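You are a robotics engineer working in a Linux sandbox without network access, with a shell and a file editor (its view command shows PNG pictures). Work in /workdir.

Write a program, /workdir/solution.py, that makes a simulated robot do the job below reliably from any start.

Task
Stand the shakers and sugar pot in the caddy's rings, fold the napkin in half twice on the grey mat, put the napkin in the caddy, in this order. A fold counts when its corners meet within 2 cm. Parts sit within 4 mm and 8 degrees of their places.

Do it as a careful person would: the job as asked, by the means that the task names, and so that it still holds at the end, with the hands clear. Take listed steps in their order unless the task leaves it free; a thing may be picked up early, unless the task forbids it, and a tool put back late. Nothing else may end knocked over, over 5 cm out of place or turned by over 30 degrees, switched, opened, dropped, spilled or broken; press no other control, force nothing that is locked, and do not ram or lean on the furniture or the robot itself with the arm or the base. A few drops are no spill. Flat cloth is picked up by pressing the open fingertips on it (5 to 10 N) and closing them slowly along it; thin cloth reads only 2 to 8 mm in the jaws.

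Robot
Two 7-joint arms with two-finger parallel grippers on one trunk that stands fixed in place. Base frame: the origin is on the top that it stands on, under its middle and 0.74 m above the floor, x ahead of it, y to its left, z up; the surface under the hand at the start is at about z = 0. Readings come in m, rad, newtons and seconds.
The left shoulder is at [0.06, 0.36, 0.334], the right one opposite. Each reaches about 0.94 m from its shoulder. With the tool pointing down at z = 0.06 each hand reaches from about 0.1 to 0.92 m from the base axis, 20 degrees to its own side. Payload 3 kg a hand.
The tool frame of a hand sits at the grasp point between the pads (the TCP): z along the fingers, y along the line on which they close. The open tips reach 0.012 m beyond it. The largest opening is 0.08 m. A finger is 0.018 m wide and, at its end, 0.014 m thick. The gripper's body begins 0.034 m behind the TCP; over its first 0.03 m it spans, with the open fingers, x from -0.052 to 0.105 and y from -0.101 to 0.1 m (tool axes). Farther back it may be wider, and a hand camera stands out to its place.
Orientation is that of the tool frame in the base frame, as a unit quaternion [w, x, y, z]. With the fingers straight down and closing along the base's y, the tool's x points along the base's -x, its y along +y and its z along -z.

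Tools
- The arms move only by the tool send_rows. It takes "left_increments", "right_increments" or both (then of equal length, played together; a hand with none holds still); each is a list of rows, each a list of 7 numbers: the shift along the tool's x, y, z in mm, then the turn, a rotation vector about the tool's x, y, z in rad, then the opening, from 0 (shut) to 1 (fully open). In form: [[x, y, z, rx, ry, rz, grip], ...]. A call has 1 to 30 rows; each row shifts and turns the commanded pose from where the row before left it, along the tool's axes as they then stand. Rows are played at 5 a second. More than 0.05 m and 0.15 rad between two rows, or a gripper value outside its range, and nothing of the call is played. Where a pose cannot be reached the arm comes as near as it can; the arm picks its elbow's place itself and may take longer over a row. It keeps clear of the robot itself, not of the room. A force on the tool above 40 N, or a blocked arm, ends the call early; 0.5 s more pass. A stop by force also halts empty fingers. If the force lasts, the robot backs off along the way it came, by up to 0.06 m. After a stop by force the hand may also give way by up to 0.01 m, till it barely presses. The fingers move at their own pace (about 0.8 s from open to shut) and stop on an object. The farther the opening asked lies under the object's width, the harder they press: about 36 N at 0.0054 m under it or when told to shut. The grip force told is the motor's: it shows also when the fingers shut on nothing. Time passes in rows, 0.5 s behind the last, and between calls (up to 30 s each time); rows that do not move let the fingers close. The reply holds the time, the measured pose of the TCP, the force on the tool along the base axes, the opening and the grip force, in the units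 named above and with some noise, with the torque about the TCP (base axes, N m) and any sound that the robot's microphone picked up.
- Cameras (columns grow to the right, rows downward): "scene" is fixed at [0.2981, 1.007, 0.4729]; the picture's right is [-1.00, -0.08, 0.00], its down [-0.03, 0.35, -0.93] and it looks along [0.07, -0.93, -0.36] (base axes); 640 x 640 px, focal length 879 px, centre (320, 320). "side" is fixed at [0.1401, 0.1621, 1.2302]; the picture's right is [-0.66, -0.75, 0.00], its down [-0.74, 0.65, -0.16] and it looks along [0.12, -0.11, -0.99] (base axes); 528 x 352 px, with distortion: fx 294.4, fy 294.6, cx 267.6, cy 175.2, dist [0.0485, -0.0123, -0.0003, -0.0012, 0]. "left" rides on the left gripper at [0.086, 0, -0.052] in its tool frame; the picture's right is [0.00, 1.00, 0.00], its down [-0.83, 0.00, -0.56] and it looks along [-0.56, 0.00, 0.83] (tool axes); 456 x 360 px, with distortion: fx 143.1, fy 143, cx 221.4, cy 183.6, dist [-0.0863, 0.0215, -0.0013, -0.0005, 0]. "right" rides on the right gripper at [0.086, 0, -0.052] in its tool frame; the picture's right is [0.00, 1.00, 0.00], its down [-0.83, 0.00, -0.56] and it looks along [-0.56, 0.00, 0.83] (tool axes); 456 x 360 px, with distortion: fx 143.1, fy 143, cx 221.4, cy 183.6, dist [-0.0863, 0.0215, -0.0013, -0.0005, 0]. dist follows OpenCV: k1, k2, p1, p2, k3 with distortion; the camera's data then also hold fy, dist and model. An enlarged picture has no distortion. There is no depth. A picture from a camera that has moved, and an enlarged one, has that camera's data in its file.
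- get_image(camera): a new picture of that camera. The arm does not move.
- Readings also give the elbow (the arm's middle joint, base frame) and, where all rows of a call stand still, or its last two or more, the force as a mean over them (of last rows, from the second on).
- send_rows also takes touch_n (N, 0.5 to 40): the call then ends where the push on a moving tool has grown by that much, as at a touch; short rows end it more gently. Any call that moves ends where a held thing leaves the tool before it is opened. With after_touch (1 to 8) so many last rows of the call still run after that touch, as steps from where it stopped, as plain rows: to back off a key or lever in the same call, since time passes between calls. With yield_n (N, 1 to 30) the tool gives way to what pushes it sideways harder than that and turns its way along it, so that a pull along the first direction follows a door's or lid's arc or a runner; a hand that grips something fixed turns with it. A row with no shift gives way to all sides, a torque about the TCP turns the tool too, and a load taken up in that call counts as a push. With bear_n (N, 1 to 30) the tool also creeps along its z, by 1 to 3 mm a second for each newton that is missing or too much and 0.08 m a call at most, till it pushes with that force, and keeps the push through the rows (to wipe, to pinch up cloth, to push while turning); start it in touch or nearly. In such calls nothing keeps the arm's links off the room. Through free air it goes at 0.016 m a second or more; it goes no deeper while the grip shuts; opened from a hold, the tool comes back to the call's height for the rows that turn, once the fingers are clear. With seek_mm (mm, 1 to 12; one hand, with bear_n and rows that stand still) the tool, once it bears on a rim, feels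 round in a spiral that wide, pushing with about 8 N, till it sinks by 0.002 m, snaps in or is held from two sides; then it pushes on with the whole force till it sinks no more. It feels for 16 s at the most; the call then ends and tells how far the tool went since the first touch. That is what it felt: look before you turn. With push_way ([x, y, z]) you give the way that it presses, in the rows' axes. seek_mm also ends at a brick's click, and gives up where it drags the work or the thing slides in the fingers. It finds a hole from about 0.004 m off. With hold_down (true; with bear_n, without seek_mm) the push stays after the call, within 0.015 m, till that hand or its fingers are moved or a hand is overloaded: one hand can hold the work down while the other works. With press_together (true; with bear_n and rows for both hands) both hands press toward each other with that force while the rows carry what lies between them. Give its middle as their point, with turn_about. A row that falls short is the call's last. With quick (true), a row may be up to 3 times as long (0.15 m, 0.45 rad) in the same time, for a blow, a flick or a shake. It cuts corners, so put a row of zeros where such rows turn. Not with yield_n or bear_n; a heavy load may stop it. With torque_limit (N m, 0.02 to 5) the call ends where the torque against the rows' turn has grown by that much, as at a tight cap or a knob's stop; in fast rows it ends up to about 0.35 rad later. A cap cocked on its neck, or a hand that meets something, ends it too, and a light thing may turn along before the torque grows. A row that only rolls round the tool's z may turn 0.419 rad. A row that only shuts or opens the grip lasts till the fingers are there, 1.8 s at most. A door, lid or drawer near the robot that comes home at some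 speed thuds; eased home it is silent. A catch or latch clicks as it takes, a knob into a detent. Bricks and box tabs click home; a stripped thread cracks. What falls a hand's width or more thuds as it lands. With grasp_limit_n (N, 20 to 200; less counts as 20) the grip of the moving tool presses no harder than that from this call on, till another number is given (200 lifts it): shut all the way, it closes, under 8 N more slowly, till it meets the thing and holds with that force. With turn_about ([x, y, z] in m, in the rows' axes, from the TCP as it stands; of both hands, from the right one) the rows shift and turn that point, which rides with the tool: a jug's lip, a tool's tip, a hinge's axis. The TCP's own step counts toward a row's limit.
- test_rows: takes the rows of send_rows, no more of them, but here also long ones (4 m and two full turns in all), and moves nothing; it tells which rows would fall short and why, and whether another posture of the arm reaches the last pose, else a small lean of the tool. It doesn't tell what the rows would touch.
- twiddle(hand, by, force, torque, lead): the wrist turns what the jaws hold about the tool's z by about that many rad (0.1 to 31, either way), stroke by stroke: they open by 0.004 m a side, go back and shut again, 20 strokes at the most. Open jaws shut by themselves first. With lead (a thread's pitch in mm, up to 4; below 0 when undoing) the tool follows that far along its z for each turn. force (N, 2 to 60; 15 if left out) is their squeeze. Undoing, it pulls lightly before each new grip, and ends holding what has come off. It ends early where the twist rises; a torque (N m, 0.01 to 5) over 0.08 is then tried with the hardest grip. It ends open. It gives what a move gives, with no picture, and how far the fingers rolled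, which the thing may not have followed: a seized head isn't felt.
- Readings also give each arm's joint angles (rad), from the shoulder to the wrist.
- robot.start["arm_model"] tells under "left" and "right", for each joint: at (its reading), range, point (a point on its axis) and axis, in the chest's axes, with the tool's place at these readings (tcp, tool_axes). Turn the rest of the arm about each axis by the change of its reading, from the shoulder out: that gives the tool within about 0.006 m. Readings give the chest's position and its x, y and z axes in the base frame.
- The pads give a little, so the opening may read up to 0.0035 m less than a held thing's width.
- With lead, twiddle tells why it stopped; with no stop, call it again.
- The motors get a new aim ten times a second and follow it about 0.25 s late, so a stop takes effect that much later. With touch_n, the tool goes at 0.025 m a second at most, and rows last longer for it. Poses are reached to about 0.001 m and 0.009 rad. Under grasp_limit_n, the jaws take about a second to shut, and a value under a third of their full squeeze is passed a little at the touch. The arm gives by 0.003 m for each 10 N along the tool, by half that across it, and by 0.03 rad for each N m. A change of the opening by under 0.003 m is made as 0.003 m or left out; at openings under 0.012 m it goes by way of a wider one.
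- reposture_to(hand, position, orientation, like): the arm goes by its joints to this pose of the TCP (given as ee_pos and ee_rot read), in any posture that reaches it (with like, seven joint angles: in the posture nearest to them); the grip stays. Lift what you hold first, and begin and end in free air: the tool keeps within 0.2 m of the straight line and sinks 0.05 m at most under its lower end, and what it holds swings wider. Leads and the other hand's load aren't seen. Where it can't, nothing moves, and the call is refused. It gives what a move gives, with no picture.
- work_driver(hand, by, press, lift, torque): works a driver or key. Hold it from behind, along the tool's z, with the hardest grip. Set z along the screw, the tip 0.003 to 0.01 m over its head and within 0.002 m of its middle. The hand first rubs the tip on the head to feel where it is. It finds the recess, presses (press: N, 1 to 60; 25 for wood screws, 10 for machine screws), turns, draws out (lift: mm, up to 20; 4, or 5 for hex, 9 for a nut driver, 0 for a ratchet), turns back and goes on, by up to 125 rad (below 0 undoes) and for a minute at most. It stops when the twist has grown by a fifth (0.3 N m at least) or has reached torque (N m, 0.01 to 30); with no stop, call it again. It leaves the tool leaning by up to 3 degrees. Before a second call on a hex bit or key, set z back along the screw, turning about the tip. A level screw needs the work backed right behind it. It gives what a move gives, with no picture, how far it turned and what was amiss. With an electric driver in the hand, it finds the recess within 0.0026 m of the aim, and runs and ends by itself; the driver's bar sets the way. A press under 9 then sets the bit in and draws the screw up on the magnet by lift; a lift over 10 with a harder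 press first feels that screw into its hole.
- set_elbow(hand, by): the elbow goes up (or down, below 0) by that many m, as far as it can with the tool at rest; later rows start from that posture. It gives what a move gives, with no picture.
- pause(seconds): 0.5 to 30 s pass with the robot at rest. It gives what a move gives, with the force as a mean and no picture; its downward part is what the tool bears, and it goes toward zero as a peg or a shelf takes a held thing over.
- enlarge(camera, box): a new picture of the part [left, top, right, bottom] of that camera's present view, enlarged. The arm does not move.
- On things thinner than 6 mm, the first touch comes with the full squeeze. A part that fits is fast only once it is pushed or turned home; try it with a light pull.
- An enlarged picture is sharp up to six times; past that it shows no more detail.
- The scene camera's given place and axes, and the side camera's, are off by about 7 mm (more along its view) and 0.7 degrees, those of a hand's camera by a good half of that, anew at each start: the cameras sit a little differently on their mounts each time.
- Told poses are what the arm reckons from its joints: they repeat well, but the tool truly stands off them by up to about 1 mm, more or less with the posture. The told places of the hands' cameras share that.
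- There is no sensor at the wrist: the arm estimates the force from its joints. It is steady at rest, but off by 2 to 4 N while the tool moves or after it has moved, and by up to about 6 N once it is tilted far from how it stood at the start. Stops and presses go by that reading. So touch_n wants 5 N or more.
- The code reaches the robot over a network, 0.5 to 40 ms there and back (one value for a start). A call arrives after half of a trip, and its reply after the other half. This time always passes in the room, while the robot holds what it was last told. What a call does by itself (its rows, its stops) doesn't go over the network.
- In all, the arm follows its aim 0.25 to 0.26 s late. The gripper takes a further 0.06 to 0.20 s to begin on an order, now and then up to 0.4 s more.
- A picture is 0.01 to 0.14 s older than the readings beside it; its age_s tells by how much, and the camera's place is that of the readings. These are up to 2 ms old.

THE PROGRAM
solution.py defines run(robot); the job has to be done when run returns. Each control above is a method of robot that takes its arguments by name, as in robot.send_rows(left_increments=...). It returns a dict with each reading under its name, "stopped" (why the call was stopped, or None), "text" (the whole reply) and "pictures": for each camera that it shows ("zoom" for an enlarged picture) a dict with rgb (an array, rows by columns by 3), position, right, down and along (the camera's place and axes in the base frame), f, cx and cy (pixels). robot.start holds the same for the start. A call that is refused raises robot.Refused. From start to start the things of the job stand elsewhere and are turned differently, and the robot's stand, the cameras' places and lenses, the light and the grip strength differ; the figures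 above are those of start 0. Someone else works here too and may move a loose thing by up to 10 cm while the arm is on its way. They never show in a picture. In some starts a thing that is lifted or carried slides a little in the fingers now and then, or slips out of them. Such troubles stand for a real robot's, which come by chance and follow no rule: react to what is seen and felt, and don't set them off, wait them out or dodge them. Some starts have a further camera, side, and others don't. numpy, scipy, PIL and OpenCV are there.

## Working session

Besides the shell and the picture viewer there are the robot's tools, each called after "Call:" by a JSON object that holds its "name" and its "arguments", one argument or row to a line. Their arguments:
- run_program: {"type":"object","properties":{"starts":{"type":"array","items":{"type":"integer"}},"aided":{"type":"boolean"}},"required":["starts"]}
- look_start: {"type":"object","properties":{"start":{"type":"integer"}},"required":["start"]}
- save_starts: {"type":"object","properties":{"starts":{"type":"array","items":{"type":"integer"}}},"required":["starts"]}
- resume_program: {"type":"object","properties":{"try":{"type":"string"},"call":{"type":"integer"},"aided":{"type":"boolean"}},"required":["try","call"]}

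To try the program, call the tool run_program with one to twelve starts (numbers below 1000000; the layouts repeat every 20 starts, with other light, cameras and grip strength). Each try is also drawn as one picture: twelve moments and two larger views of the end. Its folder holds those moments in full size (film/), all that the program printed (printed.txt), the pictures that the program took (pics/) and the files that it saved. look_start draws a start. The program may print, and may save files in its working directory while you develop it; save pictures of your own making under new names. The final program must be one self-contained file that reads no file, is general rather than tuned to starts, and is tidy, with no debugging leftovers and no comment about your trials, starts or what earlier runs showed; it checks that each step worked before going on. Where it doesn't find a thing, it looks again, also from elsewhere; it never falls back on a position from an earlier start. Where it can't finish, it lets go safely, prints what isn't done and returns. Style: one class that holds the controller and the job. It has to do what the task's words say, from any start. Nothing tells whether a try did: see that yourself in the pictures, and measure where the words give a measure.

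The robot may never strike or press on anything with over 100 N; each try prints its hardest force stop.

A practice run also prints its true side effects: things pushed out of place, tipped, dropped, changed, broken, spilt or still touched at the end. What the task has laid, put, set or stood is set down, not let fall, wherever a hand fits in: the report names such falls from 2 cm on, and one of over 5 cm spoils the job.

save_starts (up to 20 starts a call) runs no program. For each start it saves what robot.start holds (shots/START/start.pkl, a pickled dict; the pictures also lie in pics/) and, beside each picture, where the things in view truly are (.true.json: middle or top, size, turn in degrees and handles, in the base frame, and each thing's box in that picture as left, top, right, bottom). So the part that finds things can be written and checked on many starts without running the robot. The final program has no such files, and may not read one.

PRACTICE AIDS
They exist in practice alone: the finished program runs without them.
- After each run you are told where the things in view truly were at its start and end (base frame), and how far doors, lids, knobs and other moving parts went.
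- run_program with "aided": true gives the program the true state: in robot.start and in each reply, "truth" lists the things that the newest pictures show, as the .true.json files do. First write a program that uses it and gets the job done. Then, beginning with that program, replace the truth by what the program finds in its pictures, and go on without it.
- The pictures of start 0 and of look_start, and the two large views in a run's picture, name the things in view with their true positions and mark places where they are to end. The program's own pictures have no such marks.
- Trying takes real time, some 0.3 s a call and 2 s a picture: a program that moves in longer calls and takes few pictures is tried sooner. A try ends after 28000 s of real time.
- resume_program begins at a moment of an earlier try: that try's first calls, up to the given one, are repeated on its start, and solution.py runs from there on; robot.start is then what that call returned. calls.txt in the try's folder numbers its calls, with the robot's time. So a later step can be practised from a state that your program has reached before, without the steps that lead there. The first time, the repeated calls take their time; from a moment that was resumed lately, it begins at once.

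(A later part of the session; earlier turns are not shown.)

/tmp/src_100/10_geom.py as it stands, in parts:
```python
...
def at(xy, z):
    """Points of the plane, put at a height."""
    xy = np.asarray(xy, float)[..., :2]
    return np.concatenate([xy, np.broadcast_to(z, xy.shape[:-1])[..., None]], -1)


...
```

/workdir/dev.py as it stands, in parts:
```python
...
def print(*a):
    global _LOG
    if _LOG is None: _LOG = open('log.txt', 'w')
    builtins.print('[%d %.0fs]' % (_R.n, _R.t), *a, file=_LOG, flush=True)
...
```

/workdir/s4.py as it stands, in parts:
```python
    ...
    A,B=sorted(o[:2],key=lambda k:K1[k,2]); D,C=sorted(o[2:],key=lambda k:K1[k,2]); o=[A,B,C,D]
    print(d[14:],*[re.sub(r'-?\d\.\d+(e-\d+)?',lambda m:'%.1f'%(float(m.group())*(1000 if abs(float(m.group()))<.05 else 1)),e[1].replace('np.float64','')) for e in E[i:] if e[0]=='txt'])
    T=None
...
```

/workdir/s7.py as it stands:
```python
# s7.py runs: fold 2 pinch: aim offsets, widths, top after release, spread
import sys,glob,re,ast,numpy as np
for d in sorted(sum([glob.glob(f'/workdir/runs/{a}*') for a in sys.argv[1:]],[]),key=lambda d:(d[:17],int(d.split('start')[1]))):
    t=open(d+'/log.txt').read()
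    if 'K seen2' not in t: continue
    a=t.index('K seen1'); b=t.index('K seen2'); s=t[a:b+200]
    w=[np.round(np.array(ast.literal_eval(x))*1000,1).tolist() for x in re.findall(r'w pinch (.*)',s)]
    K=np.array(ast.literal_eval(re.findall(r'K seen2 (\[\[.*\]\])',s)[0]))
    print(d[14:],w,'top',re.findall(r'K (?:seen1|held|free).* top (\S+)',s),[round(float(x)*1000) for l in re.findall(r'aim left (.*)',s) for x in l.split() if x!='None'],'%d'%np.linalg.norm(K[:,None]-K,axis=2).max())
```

View /workdir/v/m.png

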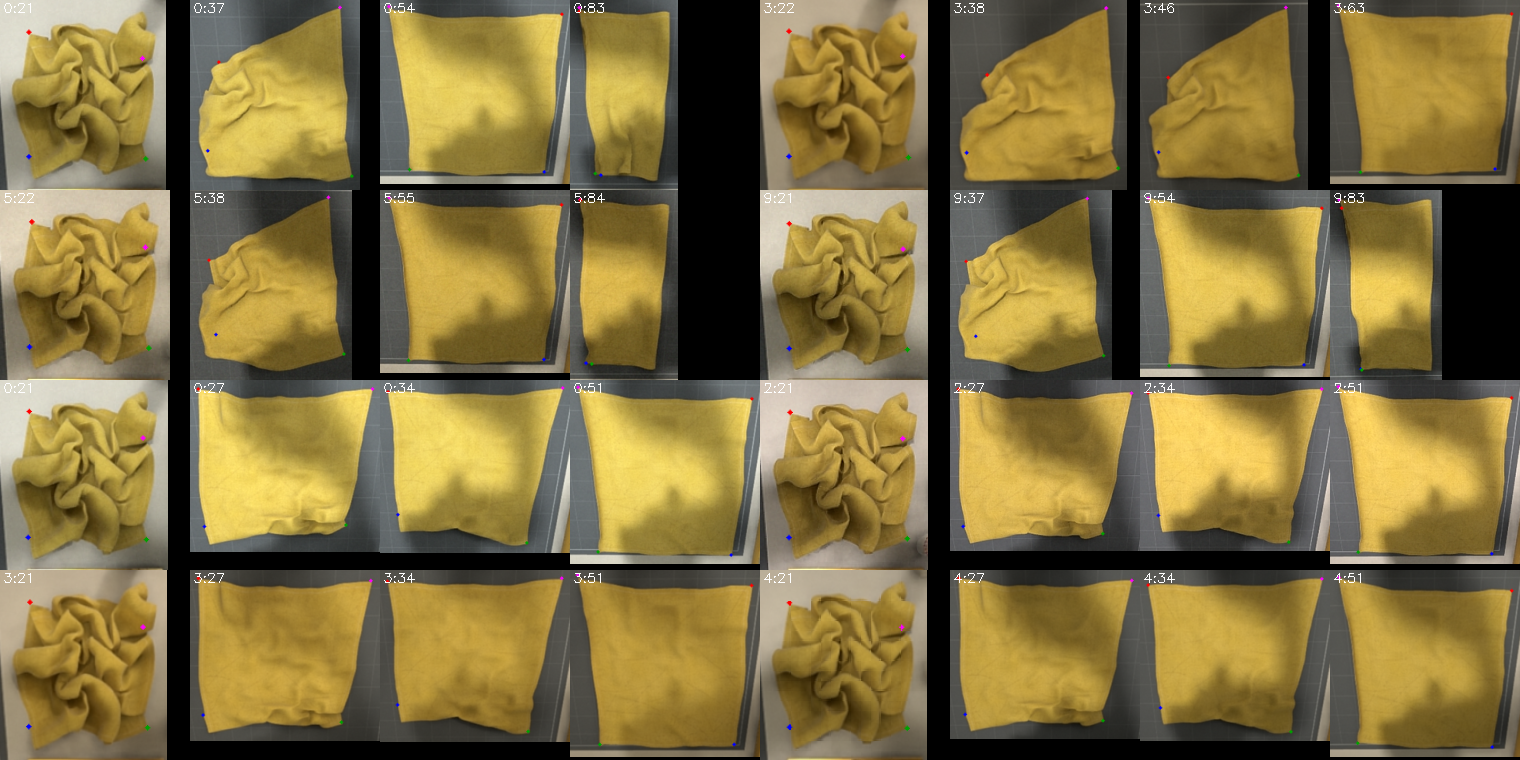

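Call:
{"name": "run_program", "arguments": {
  "starts": [0,2,3,4,5,6,7,8,9,10,11,12],
  "aided": true
}}

```text
start 0: the program ran to its end; ended at 262 s after 123 calls; force stops 0; side effects: none; picture: runs/105_start0/film.png
truly, at the start (base frame, m): shaker middle [0.137, 0.21, 0.037], turned 102.0 degrees; shaker middle [0.464, 0.287, 0.037], turned 108.0 degrees; sugar pot middle [0.249, 0.316, 0.037], turned 91.0 degrees; napkin middle [0.276, 0.108, 0.014], its own corners [[0.219, 0.187, 0.001], [0.19, 0.031, 0.001], [0.351, 0.022, 0.001], [0.353, 0.205, 0.001]], 30% lying open; grey mat top [0.4, -0.285, 0.0], turned 90.0 degrees; caddy top [0.575, 0.125, 0.005], turned 90.0 degrees; caddy middle [0.544, 0.125, 0.013], turned 90.0 degrees
truly, at the end (base frame, m): shaker middle [0.137, 0.21, 0.037], turned 102.0 degrees; shaker middle [0.464, 0.287, 0.037], turned 108.0 degrees; sugar pot middle [0.249, 0.316, 0.037], turned 91.0 degrees; napkin middle [0.578, 0.132, 0.012], its own corners [[0.547, 0.063, 0.006], [0.522, 0.074, 0.006], [0.512, 0.057, 0.006], [0.531, 0.048, 0.008]], 21% lying open; grey mat top [0.4, -0.285, 0.0], turned 90.0 degrees; caddy top [0.575, 0.125, 0.005], turned 90.0 degrees; caddy middle [0.544, 0.125, 0.013], turned 90.0 degrees

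start 2: the program ran to its end; ended at 262 s after 126 calls; force stops 3, the hardest at 40 N; side effects: none; picture: runs/105_start2/film.png
truly, at the start (base frame, m): shaker middle [0.093, 0.122, 0.037], turned 121.0 degrees; shaker middle [0.362, 0.236, 0.037], turned 91.0 degrees; sugar pot middle [0.284, 0.255, 0.037], turned 125.0 degrees; napkin middle [0.276, 0.108, 0.014], its own corners [[0.219, 0.187, 0.001], [0.19, 0.031, 0.001], [0.351, 0.022, 0.001], [0.353, 0.205, 0.001]], 30% lying open; grey mat top [0.4, -0.285, 0.0], turned 90.0 degrees; caddy top [0.575, 0.125, 0.005], turned 90.0 degrees; caddy middle [0.544, 0.125, 0.013], turned 90.0 degrees
truly, at the end (base frame, m): shaker middle [0.093, 0.122, 0.037], turned 121.0 degrees; shaker middle [0.362, 0.236, 0.037], turned 91.0 degrees; sugar pot middle [0.284, 0.255, 0.037], turned 125.0 degrees; napkin middle [0.564, 0.15, 0.017], its own corners [[0.59, 0.133, 0.006], [0.598, 0.135, 0.006], [0.552, 0.087, 0.006], [0.543, 0.053, 0.006]], 17% lying open; grey mat top [0.4, -0.285, 0.0], turned 90.0 degrees; caddy top [0.575, 0.125, 0.005], turned 90.0 degrees; caddy middle [0.544, 0.125, 0.013], turned 90.0 degrees

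start 3: the program ran to its end; ended at 258 s after 124 calls; force stops 0; side effects: none; picture: runs/105_start3/film.png
truly, at the start (base frame, m): shaker middle [0.132, 0.166, 0.037], turned 78.0 degrees; shaker middle [0.346, 0.255, 0.037], turned 122.0 degrees; sugar pot middle [0.369, 0.358, 0.037], turned 122.0 degrees; napkin middle [0.276, 0.108, 0.014], its own corners [[0.219, 0.187, 0.001], [0.19, 0.031, 0.001], [0.351, 0.022, 0.001], [0.353, 0.205, 0.001]], 30% lying open; grey mat top [0.4, -0.285, 0.0], turned 90.0 degrees; caddy top [0.575, 0.125, 0.005], turned 90.0 degrees; caddy middle [0.544, 0.125, 0.013], turned 90.0 degrees
truly, at the end (base frame, m): shaker middle [0.132, 0.166, 0.037], turned 78.0 degrees; shaker middle [0.346, 0.255, 0.037], turned 122.0 degrees; sugar pot middle [0.369, 0.358, 0.037], turned 122.0 degrees; napkin middle [0.577, 0.124, 0.012], its own corners [[0.539, 0.051, 0.009], [0.535, 0.061, 0.009], [0.509, 0.052, 0.007], [0.521, 0.055, 0.011]], 19% lying open; grey mat top [0.4, -0.285, 0.0], turned 90.0 degrees; caddy top [0.575, 0.125, 0.005], turned 90.0 degrees; caddy middle [0.544, 0.125, 0.013], turned 90.0 degrees

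start 4: the program ran to its end; ended at 261 s after 123 calls; force stops 0; side effects: none; picture: runs/105_start4/film.png
truly, at the start (base frame, m): shaker middle [0.144, 0.21, 0.037], turned 123.0 degrees; shaker middle [0.272, 0.238, 0.037], turned 83.0 degrees; sugar pot middle [0.324, 0.335, 0.037], turned 128.0 degrees; napkin middle [0.276, 0.108, 0.014], its own corners [[0.219, 0.187, 0.001], [0.19, 0.031, 0.001], [0.351, 0.022, 0.001], [0.353, 0.205, 0.001]], 30% lying open; grey mat top [0.4, -0.285, 0.0], turned 90.0 degrees; caddy top [0.575, 0.125, 0.005], turned 90.0 degrees; caddy middle [0.544, 0.125, 0.013], turned 90.0 degrees
truly, at the end (base frame, m): shaker middle [0.144, 0.21, 0.037], turned 123.0 degrees; shaker middle [0.272, 0.238, 0.037], turned 83.0 degrees; sugar pot middle [0.324, 0.335, 0.037], turned 128.0 degrees; napkin middle [0.588, 0.129, 0.014], its own corners [[0.548, 0.049, 0.007], [0.536, 0.069, 0.012], [0.526, 0.048, 0.006], [0.537, 0.043, 0.016]], 20% lying open; grey mat top [0.4, -0.285, 0.0], turned 90.0 degrees; caddy top [0.575, 0.125, 0.005], turned 90.0 degrees; caddy middle [0.544, 0.125, 0.013], turned 90.0 degrees

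start 5: the program ran to its end; ended at 263 s after 124 calls; force stops 0; side effects: none; picture: runs/105_start5/film.png
truly, at the start (base frame, m): shaker middle [0.239, 0.242, 0.037], turned 112.0 degrees; shaker middle [0.349, 0.246, 0.037], turned 105.0 degrees; sugar pot middle [0.331, 0.344, 0.037], turned 70.0 degrees; napkin middle [0.276, 0.108, 0.014], its own corners [[0.219, 0.187, 0.001], [0.19, 0.031, 0.001], [0.351, 0.022, 0.001], [0.353, 0.205, 0.001]], 30% lying open; grey mat top [0.4, -0.285, 0.0], turned 90.0 degrees; caddy top [0.575, 0.125, 0.005], turned 90.0 degrees; caddy middle [0.544, 0.125, 0.013], turned 90.0 degrees
truly, at the end (base frame, m): shaker middle [0.239, 0.242, 0.037], turned 112.0 degrees; shaker middle [0.349, 0.246, 0.037], turned 105.0 degrees; sugar pot middle [0.331, 0.344, 0.037], turned 70.0 degrees; napkin middle [0.572, 0.132, 0.013], its own corners [[0.511, 0.065, 0.006], [0.525, 0.074, 0.007], [0.524, 0.049, 0.006], [0.528, 0.046, 0.006]], 19% lying open; grey mat top [0.4, -0.285, 0.0], turned 90.0 degrees; caddy top [0.575, 0.125, 0.005], turned 90.0 degrees; caddy middle [0.544, 0.125, 0.013], turned 90.0 degrees

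start 6: the program ran to its end; ended at 259 s after 123 calls; force stops 0; side effects: none; picture: runs/105_start6/film.png
truly, at the start (base frame, m): shaker middle [0.125, 0.162, 0.037], turned 93.0 degrees; shaker middle [0.314, 0.233, 0.037], turned 103.0 degrees; sugar pot middle [0.402, 0.348, 0.037], turned 111.0 degrees; napkin middle [0.276, 0.108, 0.014], its own corners [[0.219, 0.187, 0.001], [0.19, 0.031, 0.001], [0.351, 0.022, 0.001], [0.353, 0.205, 0.001]], 30% lying open; grey mat top [0.4, -0.285, 0.0], turned 90.0 degrees; caddy top [0.575, 0.125, 0.005], turned 90.0 degrees; caddy middle [0.544, 0.125, 0.013], turned 90.0 degrees
truly, at the end (base frame, m): shaker middle [0.125, 0.162, 0.037], turned 93.0 degrees; shaker middle [0.314, 0.233, 0.037], turned 103.0 degrees; sugar pot middle [0.402, 0.348, 0.037], turned 111.0 degrees; napkin middle [0.577, 0.132, 0.013], its own corners [[0.556, 0.059, 0.017], [0.557, 0.064, 0.019], [0.529, 0.057, 0.006], [0.525, 0.048, 0.007]], 19% lying open; grey mat top [0.4, -0.285, 0.0], turned 90.0 degrees; caddy top [0.575, 0.125, 0.005], turned 90.0 degrees; caddy middle [0.544, 0.125, 0.013], turned 90.0 degrees

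start 7: the program ran to its end; ended at 274 s after 127 calls; force stops 0; side effects: none; picture: runs/105_start7/film.png
truly, at the start (base frame, m): shaker middle [0.125, 0.198, 0.037], turned 65.0 degrees; shaker middle [0.417, 0.291, 0.037], turned 123.0 degrees; sugar pot middle [0.284, 0.267, 0.037], turned 100.0 degrees; napkin middle [0.276, 0.108, 0.014], its own corners [[0.219, 0.187, 0.001], [0.19, 0.031, 0.001], [0.351, 0.022, 0.001], [0.353, 0.205, 0.001]], 30% lying open; grey mat top [0.4, -0.285, 0.0], turned 90.0 degrees; caddy top [0.575, 0.125, 0.005], turned 90.0 degrees; caddy middle [0.544, 0.125, 0.013], turned 90.0 degrees
truly, at the end (base frame, m): shaker middle [0.125, 0.198, 0.037], turned 65.0 degrees; shaker middle [0.417, 0.291, 0.037], turned 123.0 degrees; sugar pot middle [0.284, 0.267, 0.037], turned 100.0 degrees; napkin middle [0.567, 0.142, 0.018], its own corners [[0.518, 0.119, 0.006], [0.557, 0.092, 0.006], [0.551, 0.068, 0.006], [0.508, 0.06, 0.006]], 19% lying open; grey mat top [0.4, -0.285, 0.0], turned 90.0 degrees; caddy top [0.575, 0.125, 0.005], turned 90.0 degrees; caddy middle [0.544, 0.125, 0.013], turned 90.0 degrees

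start 8: the program ran to its end; ended at 257 s after 123 calls; force stops 0; side effects: none; picture: runs/105_start8/film.png
truly, at the start (base frame, m): shaker middle [0.129, 0.158, 0.037], turned 82.0 degrees; shaker middle [0.294, 0.255, 0.037], turned 126.0 degrees; sugar pot middle [0.411, 0.356, 0.037], turned 107.0 degrees; napkin middle [0.276, 0.108, 0.014], its own corners [[0.219, 0.187, 0.001], [0.19, 0.031, 0.001], [0.351, 0.022, 0.001], [0.353, 0.205, 0.001]], 30% lying open; grey mat top [0.4, -0.285, 0.0], turned 90.0 degrees; caddy top [0.575, 0.125, 0.005], turned 90.0 degrees; caddy middle [0.544, 0.125, 0.013], turned 90.0 degrees
truly, at the end (base frame, m): shaker middle [0.129, 0.158, 0.037], turned 82.0 degrees; shaker middle [0.294, 0.255, 0.037], turned 126.0 degrees; sugar pot middle [0.411, 0.356, 0.037], turned 107.0 degrees; napkin middle [0.577, 0.136, 0.013], its own corners [[0.544, 0.066, 0.015], [0.545, 0.072, 0.016], [0.52, 0.061, 0.006], [0.553, 0.049, 0.023]], 18% lying open; grey mat top [0.4, -0.285, 0.0], turned 90.0 degrees; caddy top [0.575, 0.125, 0.005], turned 90.0 degrees; caddy middle [0.544, 0.125, 0.013], turned 90.0 degrees

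start 9: the program ran to its end; ended at 261 s after 124 calls; force stops 0; side effects: none; picture: runs/105_start9/film.png
truly, at the start (base frame, m): shaker middle [0.17, 0.244, 0.037], turned 77.0 degrees; shaker middle [0.234, 0.257, 0.037], turned 87.0 degrees; sugar pot middle [0.266, 0.326, 0.037], turned 115.0 degrees; napkin middle [0.276, 0.108, 0.014], its own corners [[0.219, 0.187, 0.001], [0.19, 0.031, 0.001], [0.351, 0.022, 0.001], [0.353, 0.205, 0.001]], 30% lying open; grey mat top [0.4, -0.285, 0.0], turned 90.0 degrees; caddy top [0.575, 0.125, 0.005], turned 90.0 degrees; caddy middle [0.544, 0.125, 0.013], turned 90.0 degrees
truly, at the end (base frame, m): shaker middle [0.17, 0.244, 0.037], turned 77.0 degrees; shaker middle [0.234, 0.257, 0.037], turned 87.0 degrees; sugar pot middle [0.266, 0.326, 0.037], turned 115.0 degrees; napkin middle [0.576, 0.132, 0.014], its own corners [[0.526, 0.055, 0.006], [0.552, 0.056, 0.017], [0.526, 0.045, 0.007], [0.545, 0.046, 0.018]], 19% lying open; grey mat top [0.4, -0.285, 0.0], turned 90.0 degrees; caddy top [0.575, 0.125, 0.005], turned 90.0 degrees; caddy middle [0.544, 0.125, 0.013], turned 90.0 degrees

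start 10: the program ran to its end; ended at 255 s after 123 calls; force stops 0; side effects: none; picture: runs/105_start10/film.png
truly, at the start (base frame, m): shaker middle [0.123, 0.161, 0.037], turned 78.0 degrees; shaker middle [0.363, 0.246, 0.037], turned 99.0 degrees; sugar pot middle [0.377, 0.341, 0.037], turned 104.0 degrees; napkin middle [0.276, 0.108, 0.014], its own corners [[0.219, 0.187, 0.001], [0.19, 0.031, 0.001], [0.351, 0.022, 0.001], [0.353, 0.205, 0.001]], 30% lying open; grey mat top [0.4, -0.285, 0.0], turned 90.0 degrees; caddy top [0.575, 0.125, 0.005], turned 90.0 degrees; caddy middle [0.544, 0.125, 0.013], turned 90.0 degrees
truly, at the end (base frame, m): shaker middle [0.123, 0.161, 0.037], turned 78.0 degrees; shaker middle [0.363, 0.246, 0.037], turned 99.0 degrees; sugar pot middle [0.377, 0.341, 0.037], turned 104.0 degrees; napkin middle [0.581, 0.13, 0.013], its own corners [[0.543, 0.059, 0.006], [0.521, 0.067, 0.006], [0.519, 0.054, 0.006], [0.529, 0.051, 0.006]], 21% lying open; grey mat top [0.4, -0.285, 0.0], turned 90.0 degrees; caddy top [0.575, 0.125, 0.005], turned 90.0 degrees; caddy middle [0.544, 0.125, 0.013], turned 90.0 degrees

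start 11: the program ran to its end; ended at 264 s after 124 calls; force stops 0; side effects: none; picture: runs/105_start11/film.png
truly, at the start (base frame, m): shaker middle [0.244, 0.311, 0.037], turned 69.0 degrees; shaker middle [0.311, 0.247, 0.037], turned 105.0 degrees; sugar pot middle [0.321, 0.332, 0.037], turned 118.0 degrees; napkin middle [0.276, 0.108, 0.014], its own corners [[0.219, 0.187, 0.001], [0.19, 0.031, 0.001], [0.351, 0.022, 0.001], [0.353, 0.205, 0.001]], 30% lying open; grey mat top [0.4, -0.285, 0.0], turned 90.0 degrees; caddy top [0.575, 0.125, 0.005], turned 90.0 degrees; caddy middle [0.544, 0.125, 0.013], turned 90.0 degrees
truly, at the end (base frame, m): shaker middle [0.244, 0.311, 0.037], turned 69.0 degrees; shaker middle [0.311, 0.247, 0.037], turned 105.0 degrees; sugar pot middle [0.321, 0.332, 0.037], turned 118.0 degrees; napkin middle [0.573, 0.133, 0.014], its own corners [[0.524, 0.059, 0.006], [0.551, 0.068, 0.013], [0.523, 0.085, 0.006], [0.53, 0.046, 0.012]], 17% lying open; grey mat top [0.4, -0.285, 0.0], turned 90.0 degrees; caddy top [0.575, 0.125, 0.005], turned 90.0 degrees; caddy middle [0.544, 0.125, 0.013], turned 90.0 degrees

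start 12: the program ran to its end; ended at 264 s after 124 calls; force stops 0; side effects: none; picture: runs/105_start12/film.png
truly, at the start (base frame, m): shaker middle [0.131, 0.253, 0.037], turned 100.0 degrees; shaker middle [0.294, 0.264, 0.037], turned 99.0 degrees; sugar pot middle [0.385, 0.342, 0.037], turned 108.0 degrees; napkin middle [0.276, 0.108, 0.014], its own corners [[0.219, 0.187, 0.001], [0.19, 0.031, 0.001], [0.351, 0.022, 0.001], [0.353, 0.205, 0.001]], 30% lying open; grey mat top [0.4, -0.285, 0.0], turned 90.0 degrees; caddy top [0.575, 0.125, 0.005], turned 90.0 degrees; caddy middle [0.544, 0.125, 0.013], turned 90.0 degrees
truly, at the end (base frame, m): shaker middle [0.131, 0.253, 0.037], turned 100.0 degrees; shaker middle [0.294, 0.264, 0.037], turned 99.0 degrees; sugar pot middle [0.385, 0.342, 0.037], turned 108.0 degrees; napkin middle [0.59, 0.13, 0.012], its own corners [[0.527, 0.06, 0.006], [0.537, 0.062, 0.006], [0.514, 0.058, 0.006], [0.561, 0.044, 0.011]], 21% lying open; grey mat top [0.4, -0.285, 0.0], turned 90.0 degrees; caddy top [0.575, 0.125, 0.005], turned 90.0 degrees; caddy middle [0.544, 0.125, 0.013], turned 90.0 degrees
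```

```bash
cd /workdir; python3 st.py 105; python3 s7.py 105
```

```text
0 0: n4 F1(8 5 0)(4 1 0) |(7 7 1)(-7 -2 0)(10 -3 18) 24 |(-25 11 0)(-35 -6 0)(-16 -15 2) 35
2 1: n4 F1(9 4 0)(6 1 -1) |(7 5 1)(-18 10 1)(15 2 10) 35 |(8 2 0)(-38 -46 0)(-47 -80 0) 98 T3  stopped in row 3 (right hand): the force on the tool passed
3 2: n4 F1(3 5 -3)(3 -7 9) |(1 9 1)(-25 -4 2)(-9 9 9) 29 |(-4 10 0)(-30 1 -2)(-18 4 2) 30
4 0: n4 F1(-2 18 -2)(-2 2 9) |(-2 21 1)(-22 6 0)(-1 0 15) 26 |(-12 20 5)(-22 -1 -1)(-11 -6 9) 26
5 1: n4 F1(8 6 -1)(2 0 2) |(8 6 1)(-3 -1 7)(12 -4 10) 16 |(14 9 1)(13 -16 0)(17 -19 0) 28
6 2: n4 F1(7 6 1)(5 1 -1) |(6 7 1)(-28 2 0)(-8 -6 7) 34 |(1 5 2)(-27 -2 -11)(-31 -11 -10) 37
7 0: n4 F1(6 4 -1)(3 -3 5) |(6 5 1)(-17 3 6)(6 -4 7) 24 |(39 -27 0)(33 -51 0)(-10 -59 0) 60 T1  an arm fell short of its aim
8 1: n4 F1(6 5 -2)(3 1 1) |(5 7 1)(-26 2 0)(-7 -6 0) 31 |(1 6 1)(-24 -5 -9)(9 -17 8) 39
9 2: n4 F1(7 5 -3)(6 0 1) |(6 9 1)(-18 5 0)(4 0 8) 24 |(26 1 11)(0 -10 1)(19 -9 12) 29
10 0: n4 F1(4 4 -2)(3 -2 3) |(2 7 1)(-7 -3 2)(7 -3 6) 14 |(-22 8 0)(-24 -5 0)(-14 -8 0) 24
11 1: n4 F1(8 4 -1)(5 2 -1) |(7 6 0)(-21 22 -2)(-8 -9 -2) 33 |(27 9 7)(-1 26 0)(6 -13 6) 40
12 2: n4 F1(6 5 -1)(3 0 2) |(5 6 1)(-14 2 0)(25 -1 20) 43 |(10 2 0)(-13 -2 0)(34 -16 5) 49
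105_start0 [[7.7, 2.2]] top ['0.019', '0.034', '0.024'] [1, -7] 24
105_start2 [[6.5, 2.2]] top ['0.017', '0.035', '0.063'] [-1, -2] 35
105_start3 [[10.3, 3.2]] top ['0.021', '0.037', '0.023'] [0, -10] 29
105_start4 [[3.1, 4.1]] top ['0.019', '0.031', '0.026'] [6, -5] 26
105_start5 [[8.2, 2.8]] top ['0.017', '0.034', '0.024'] [-3, -6] 16
105_start6 [[3.1, 2.2]] top ['0.017', '0.04', '0.021'] [-1, -6] 34
105_start7 [[7.5, 3.1]] top ['0.019', '0.037', '0.028'] [0, -9] 24
105_start8 [[9.6, 3.6]] top ['0.018', '0.037', '0.025'] [2, -7] 31
105_start9 [[3.2, 4.6]] top ['0.017', '0.034', '0.025'] [2, -8] 24
105_start10 [[9.9, 3.3]] top ['0.02', '0.033', '0.033'] [2, -10] 14
105_start11 [[2.4, 2.7]] top ['0.017', '0.042', '0.039'] [-1, -4] 33
105_start12 [[10.1, 2.4]] top ['0.018', '0.038', '0.022'] [1, -5] 43
```

```bash
cd /workdir; cat > s8.py <<'E'
import sys,glob,re,ast,numpy as np
for d in sorted(sum([glob.glob(f'/workdir/runs/{a}*') for a in sys.argv[1:]],[]),key=lambda d:(d[:17],int(d.split('start')[1]))):
    t=open(d+'/log.txt').read()
    if 'K seen1' not in t: continue
    s=t[:t.index('K seen1')+200]; g=lambda tag:np.array(ast.literal_eval(re.findall(r'K %s (\[\[.*\]\])'%tag,s)[-1]))
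    K=g('aimed'); M=g('mid'); E=g('seen1'); at=np.array([float(x) for x in re.findall(r'-?\d+\.',re.findall(r'w at (.*)',s)[-1])]).reshape(2,2)
    L=lambda K,i,j:round(np.linalg.norm(K[i,:2]-K[j,:2]))
    print(d[14:],'AB DC AD BC',L(K,0,1),L(K,3,2),L(K,0,3),L(K,1,2),'diag',L(K,0,2),L(K,1,3),'z',K[:,2],'mid A,D - at',M[0]-[*at[0],0],M[3]-[*at[1],0],'end',E[0]-[*at[0],0],E[3]-[*at[1],0])
E
python3 s8.py 104 | sed 's/\.//g'; python3 s8.py 101_start0 101_start3 101_start5 101_start7 101_start9 | sed 's/\.//g'; python3 s5.py 105 | grep -v aim
```

```text
104_start0 AB DC AD BC 331 327 336 334 diag 479 460 z [11  1  1 13] mid A,D - at [-5  7 11] [ 1  7 13] end [-3 -9 11] [-2 12 10]
104_start2 AB DC AD BC 329 329 336 333 diag 477 461 z [11  1  1 12] mid A,D - at [-5  6 11] [ 2  4 12] end [-3 -8 11] [ 1 10  9]
104_start3 AB DC AD BC 327 328 339 334 diag 479 460 z [13  1  1 12] mid A,D - at [-7 10 13] [-1  6 12] end [ -4 -11  12] [-5 12 10]
104_start4 AB DC AD BC 330 328 335 332 diag 480 457 z [11  1  1 12] mid A,D - at [-2  6 11] [ 0  6 12] end [ 1 -4 11] [ 0 11  5]
104_start5 AB DC AD BC 331 329 336 334 diag 480 460 z [11  1  1 13] mid A,D - at [-4  7 11] [-1  7 13] end [ -1 -14  11] [-4 12 10]
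104_start6 AB DC AD BC 327 328 337 335 diag 478 460 z [11  1  1 13] mid A,D - at [-5  7 11] [ 0  7 13] end [-3 -8 10] [-3 12 11]
104_start7 AB DC AD BC 331 327 335 332 diag 477 460 z [12  1  1 12] mid A,D - at [-3 10 12] [ 1  8 12] end [-1 -9 12] [-1 13  9]
104_start8 AB DC AD BC 327 331 337 333 diag 478 461 z [12  1  1 12] mid A,D - at [-4  8 12] [ 1  7 12] end [-2 -9 11] [ 0 11  9]
104_start9 AB DC AD BC 330 329 337 334 diag 479 462 z [12  1  1 13] mid A,D - at [-2  7 12] [ 2  5 13] end [ -1 -13  12] [-2 10 11]
104_start10 AB DC AD BC 331 327 333 332 diag 475 460 z [10  1  1  1] mid A,D - at [-2  6 10] [ 5 -9  1] end [ -3 -10  10] [ 3 -3  1]
104_start11 AB DC AD BC 329 329 338 333 diag 480 460 z [12  1  1 12] mid A,D - at [-3  5 12] [-1  3 12] end [ -2 -13  12] [-5 11 10]
104_start12 AB DC AD BC 331 320 327 334 diag 479 449 z [10  2  1 13] mid A,D - at [-3  5 10] [-2  8 14] end [-2 -9 10] [-2  6 10]
101_start0 AB DC AD BC 329 327 329 332 diag 475 456 z [11  1  1 14] mid A,D - at [-1  6 11] [-5  8 14] end [4 3 9] [-2 10 14]
101_start3 AB DC AD BC 330 329 338 329 diag 475 462 z [12  1  1 13] mid A,D - at [-6  7 12] [ 0  6 13] end [-3 -2 10] [-3  7  9]
101_start5 AB DC AD BC 332 330 335 330 diag 476 462 z [11  1  1 13] mid A,D - at [-6  6 11] [ 1  7 13] end [-3  4  6] [-2  1  9]
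101_start7 AB DC AD BC 329 330 336 332 diag 476 462 z [12  1  1 13] mid A,D - at [-4  9 12] [ 2  7 13] end [-1  5  9] [ 2  8 13]
101_start9 AB DC AD BC 327 330 338 332 diag 477 462 z [11  1  1 13] mid A,D - at [-4  5 11] [ 2  4 13] end [ 0 -3 10] [ 3 10 11]
    mid:(-4 -3 9) lai:(-5 -6 1)(31 21 20)(41 45 15) fre:(-5 -6 1)(-12 -4 3)(47 55 9) smo:(-2 -7 1)(-9 -8 1)(10 5 31) see:(0 -6 1)(-7 -8 1)(10 -9 19)
    mid:(-4 4 10) lai:(-11 2 2)(30 2 24)(16 4 17) fre:(-10 1 1)(-15 2 22)(17 7 11) smo:(-6 -3 1)(-22 6 9)(10 11 15) see:(-7 1 1)(-25 11 2)(8 3 11)
    mid:(-2 -2 12) lai:(-6 -5 5)(37 8 26)(25 11 10) fre:(-6 -6 1)(-33 -5 1)(-4 17 21) smo:(-4 -7 1)(-29 -11 1)(-10 7 15) see:(-3 -6 1)(-28 -10 3)(-12 3 10)
    mid:(2 -6 10) lai:(-1 -10 3)(33 5 17)(34 6 8) fre:(-4 -9 1)(-27 0 5)(3 -2 20) smo:(0 -10 1)(-22 -4 1)(0 -9 17) see:(1 -7 1)(-21 -1 1)(0 -7 16)
    mid:(-3 -3 10) lai:(-15 -5 3)(37 5 23)(33 7 23) fre:(-15 -5 1)(-16 -5 10)(8 -5 18) smo:(-12 -5 1)(-15 -5 8)(0 -9 12) see:(-11 -3 1)(-14 -4 8)(1 -7 11)
    mid:(-2 -3 9) lai:(-10 -4 1)(36 8 31)(25 5 24) fre:(-10 -5 1)(-37 -1 6)(-12 -2 15) smo:(-8 -5 1)(-36 -3 1)(-15 -9 10) see:(-6 -3 1)(-34 -1 1)(-14 -9 8)
    mid:(-3 -1 9) lai:(-6 -3 4)(34 3 27)(27 7 21) fre:(-6 -4 1)(-24 -1 2)(7 -3 17) smo:(-3 -3 1)(-21 1 6)(3 -5 10) see:(-2 -1 1)(-19 2 7)(4 -5 8)
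    mid:(-4 -3 10) lai:(-5 -8 1)(32 16 35)(34 17 31) fre:(-5 -7 1)(-30 -2 1)(-13 1 9) smo:(-3 -6 1)(-28 -5 1)(-10 -7 6) see:(0 -5 1)(-26 -3 1)(-7 -11 1)
    mid:(0 -4 10) lai:(-5 -8 2)(35 -3 16)(37 0 14) fre:(-5 -9 1)(-24 -4 3)(2 -6 15) smo:(-2 -10 1)(-20 -5 1)(2 -10 9) see:(0 -8 1)(-18 -3 1)(4 -8 9)
    mid:(-2 -2 10) lai:(1 -5 5)(37 -2 19)(37 2 16) fre:(-1 -6 1)(-5 -8 13)(9 -3 16) smo:(1 -7 1)(-6 -9 3)(8 -9 8) see:(3 -4 1)(-4 -7 3)(10 -7 7)
    mid:(-3 -4 10) lai:(-16 -6 5)(33 9 35)(25 4 28) fre:(-16 -8 7)(18 8 39)(43 5 28) smo:(-12 -10 1)(-25 -10 1)(-22 -8 14) see:(-11 -7 3)(-32 15 1)(-19 -16 1)
    mid:(-4 -4 10) lai:(-9 -6 5)(24 2 29)(17 6 19) fre:(-15 -5 1)(-29 -1 1)(18 0 15) smo:(-11 -6 1)(-24 -4 1)(20 0 22) see:(-9 -4 1)(-23 -2 1)(16 -5 21)
```

```bash
cd /workdir; for r in 101_start6 101_start7 105_start2 105_start7; do echo == $r; grep -n -B3 -A2 "STOP\|Trouble" runs/$r/log.txt | grep -v "pic \|tcp\|KEEP\|>>" | sed 's/np.float64//g' | cut -c1-200 | head -14; done; python3 s4.py 105_start2 105_start7 105_start5 105_start10
```

```text
== 101_start6
95-[115 235s] K laid [[536, 55, 6], [535, 62, 6], [535, 62, 20], [538, 61, 8]] open 0.14 top 0.046 gaps [7, 12, 7, 14, 16, 4]
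97:[116 236s] STOP [([1.0, 1.0, -0.0], [0.557, 0.066, 0.022], 0.0157, [0.35, 0.79, 0.34, 1.9, 0.06, 0.31, -1.05])]
99:[116 236s] Trouble: stopped in row 5 (right hand): the force on the tool passed its limit at 40 N (the readings are from after the stop); the commanded pose is now the measured one
100-[117 236s] K open [[540, 58, 5], [538, 63, 6], [538, 58, 17], [535, 61, 7]] open 0.14 top 0.049 gaps [5, 11, 6, 12, 12, 4]
== 101_start7
91-[110 226s] K aimed [[414, -291, 1], [416, -289, 2], [396, -286, 1], [417, -299, 1]] open 0.28 top 0.028 gaps [3, 25, 9, 20, 19, 10]
92-[110 226s] w aim [ 427. -121.] [ 394. -291.]
94:[113 236s] STOP [([-2.0, -1.0, 0.0], [0.428, -0.276, 0.018], 0.0122, [-0.53, 0.46, 0.68, 2.76, 0.4, -0.08, -1.68])]
96:[113 236s] Trouble: stopped in row 26 (right hand): the force on the tool passed its limit at 40 N (the readings are from after the stop); the commanded pose is now the measured one
97:[114 237s] STOP [([-3.0, -2.0, -1.0], [0.42, -0.275, 0.018], 0.0031, [-0.55, 0.46, 0.7, 2.79, 0.4, -0.1, -1.68])]
99:[114 237s] Trouble: stopped in row 3 (right hand): the force on the tool passed its limit at 44 N (the readings are from after the stop); the commanded pose is now the measured one
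100:[115 238s] STOP [([-3.0, -0.0, -0.0], [0.417, -0.274, 0.018], 0.0031, [-0.54, 0.46, 0.7, 2.79, 0.4, -0.11, -1.67])]
102:[115 238s] Trouble: stopped in row 1 (right hand): the force on the tool passed its limit at 46 N (the readings are from after the stop); the commanded pose is now the measured one
103-[115 238s] press [((0.0174), 2.3, 0.403), ((0.0181), -0.4, -0.11)]
104-[116 239s] w pinch [0.0036, 0.0029]
== 105_start2
86-[106 219s] K aimed [[407, -288, 1], [414, -283, 2], [389, -278, 2], [422, -286, 11]] open 0.24 top 0.022 gaps [9, 35, 18, 25, 21, 12]
87-[106 219s] w aim [ 424. -110.] [ 386. -280.]
89:[109 226s] STOP [([-2.0, -1.0, 1.0], [0.447, -0.273, 0.017], 0.0799, [-0.42, 0.46, 0.61, 2.69, 0.54, -0.02, -1.77])]
91:[109 226s] Trouble: stopped in row 10 (right hand): the force on the tool passed its limit at 40 N (the readings are from after the stop); the commanded pose is now the measured one
92:[110 227s] STOP [([-3.0, -4.0, 27.0], [0.447, -0.271, 0.016], 0.0667, [-0.43, 0.47, 0.61, 2.69, 0.54, -0.03, -1.77])]
94:[110 227s] Trouble: stopped in row 3 (right hand): the force on the tool passed its limit at 40 N (the readings are from after the stop); the commanded pose is now the measured one
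95:[111 228s] STOP [([0.0, -2.0, 14.0], [0.444, -0.27, 0.016], 0.0535, [-0.44, 0.46, 0.63, 2.7, 0.54, -0.03, -1.76])]
97:[111 228s] Trouble: stopped in row 3 (right hand): the force on the tool passed its limit at 40 N (the readings are from after the stop); the commanded pose is now the measured one
98-[111 228s] press [((0.0165), 2.2, 0.447), ((0.0163), 13.7, -0.031)]
99-[112 230s] w pinch [0.0032, 0.0024]
== 105_start7
86-[106 222s] K aimed [[418, -305, 1], [424, -300, 2], [401, -302, 7], [424, -309, 8]] open 0.28 top 0.026 gaps [8, 24, 10, 24, 18, 11]
87-[106 222s] w aim [ 414. -135.] [ 404. -309.]
89:[109 234s] Trouble: an arm fell short of its aim
90-[110 234s] press [((0.0174), 17.3, 0.4), ((0.0154), 15.3, 0.749)]
91-[111 235s] w pinch [0.0039, 0.0]
105_start2  press [((16.5), 2.2, 0.4), ((16.3), 13.7, -31.0)]  w pinch [3.2, 2.4]
   aimed (-36 -18 1) (-29 -13 2) (-54 -8 2) (-21 -16 11) 35
   held  (-56 -8 3) (-49 -2 3) (-74 16 1) (-3 -11 27) 80
   air   (-39 76 -154) (-39 78 -137) (-35 23 -86) (-1 -11 -3) 178
   laid  (37 72 6) (41 76 6) (-1 26 5) (-1 -11 25) 98
   open  (13 72 6) (20 76 6) (-27 26 6) (-31 -7 8) 97
   seen2 (13 72 6) (21 74 6) (-25 26 6) (-34 -8 6) 98
105_start5  press [((17.3), 6.8, 0.4), ((17.1), 9.7, 0.2)]  w pinch [4.6, 5.0]
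   aimed (-17 -18 1) (-9 -12 2) (-20 -19 8) (-5 -22 11) 16
   held  (-28 -14 1) (-21 -1 2) (-22 -19 2) (-10 -21 1) 22
   air   (-22 -8 -50) (-15 1 -37) (-18 -17 -36) (-11 -20 -25) 29
   laid  (-40 -2 6) (-25 7 11) (-26 -18 11) (-15 -20 6) 30
   open  (-65 -1 5) (-52 8 6) (-52 -16 5) (-51 -20 6) 28
   seen2 (-67 -3 6) (-53 6 7) (-54 -19 6) (-50 -22 6) 28
105_start7  press [((17.4), 17.3, 0.4), ((15.4), 15.3, 0.7)]  w pinch [3.9, 0.0]  press [((15.0), 8.0, 0.7)]  w pinch [3.4]
   aimed (-5 -17 1) (1 -12 2) (-22 -14 7) (1 -21 8) 24
   held  (-62 34 1) (-55 37 2) (-61 15 9) (-40 1 2) 39
   air   (-70 79 -79) (-37 39 -70) (-37 13 -68) (-27 1 -43) 96
   laid  (-33 59 6) (1 33 5) (-1 8 5) (-32 -2 6) 61
   open  (-59 60 6) (-19 34 6) (-26 9 6) (-69 1 6) 60
   seen2 (-59 60 6) (-20 33 6) (-26 9 6) (-69 1 6) 60
105_start10  press [((17.8), 10.2, 0.3), ((17.2), 10.3, 0.2)]  w pinch [4.0, 6.9]
   aimed (-11 -16 1) (-9 -9 2) (-18 -19 3) (-4 -19 7) 14
   held  (-24 -14 1) (-23 -6 2) (-22 -18 1) (-9 -20 2) 19
   air   (-13 -10 -46) (-16 0 -37) (-20 -12 -34) (-11 -17 -26) 21
   laid  (-11 -8 5) (-28 -2 9) (-27 -15 8) (-15 -19 6) 21
   open  (-34 -8 5) (-56 -2 5) (-57 -14 5) (-52 -19 6) 23
   seen2 (-34 -10 6) (-56 -2 6) (-58 -15 6) (-48 -18 6) 24
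```

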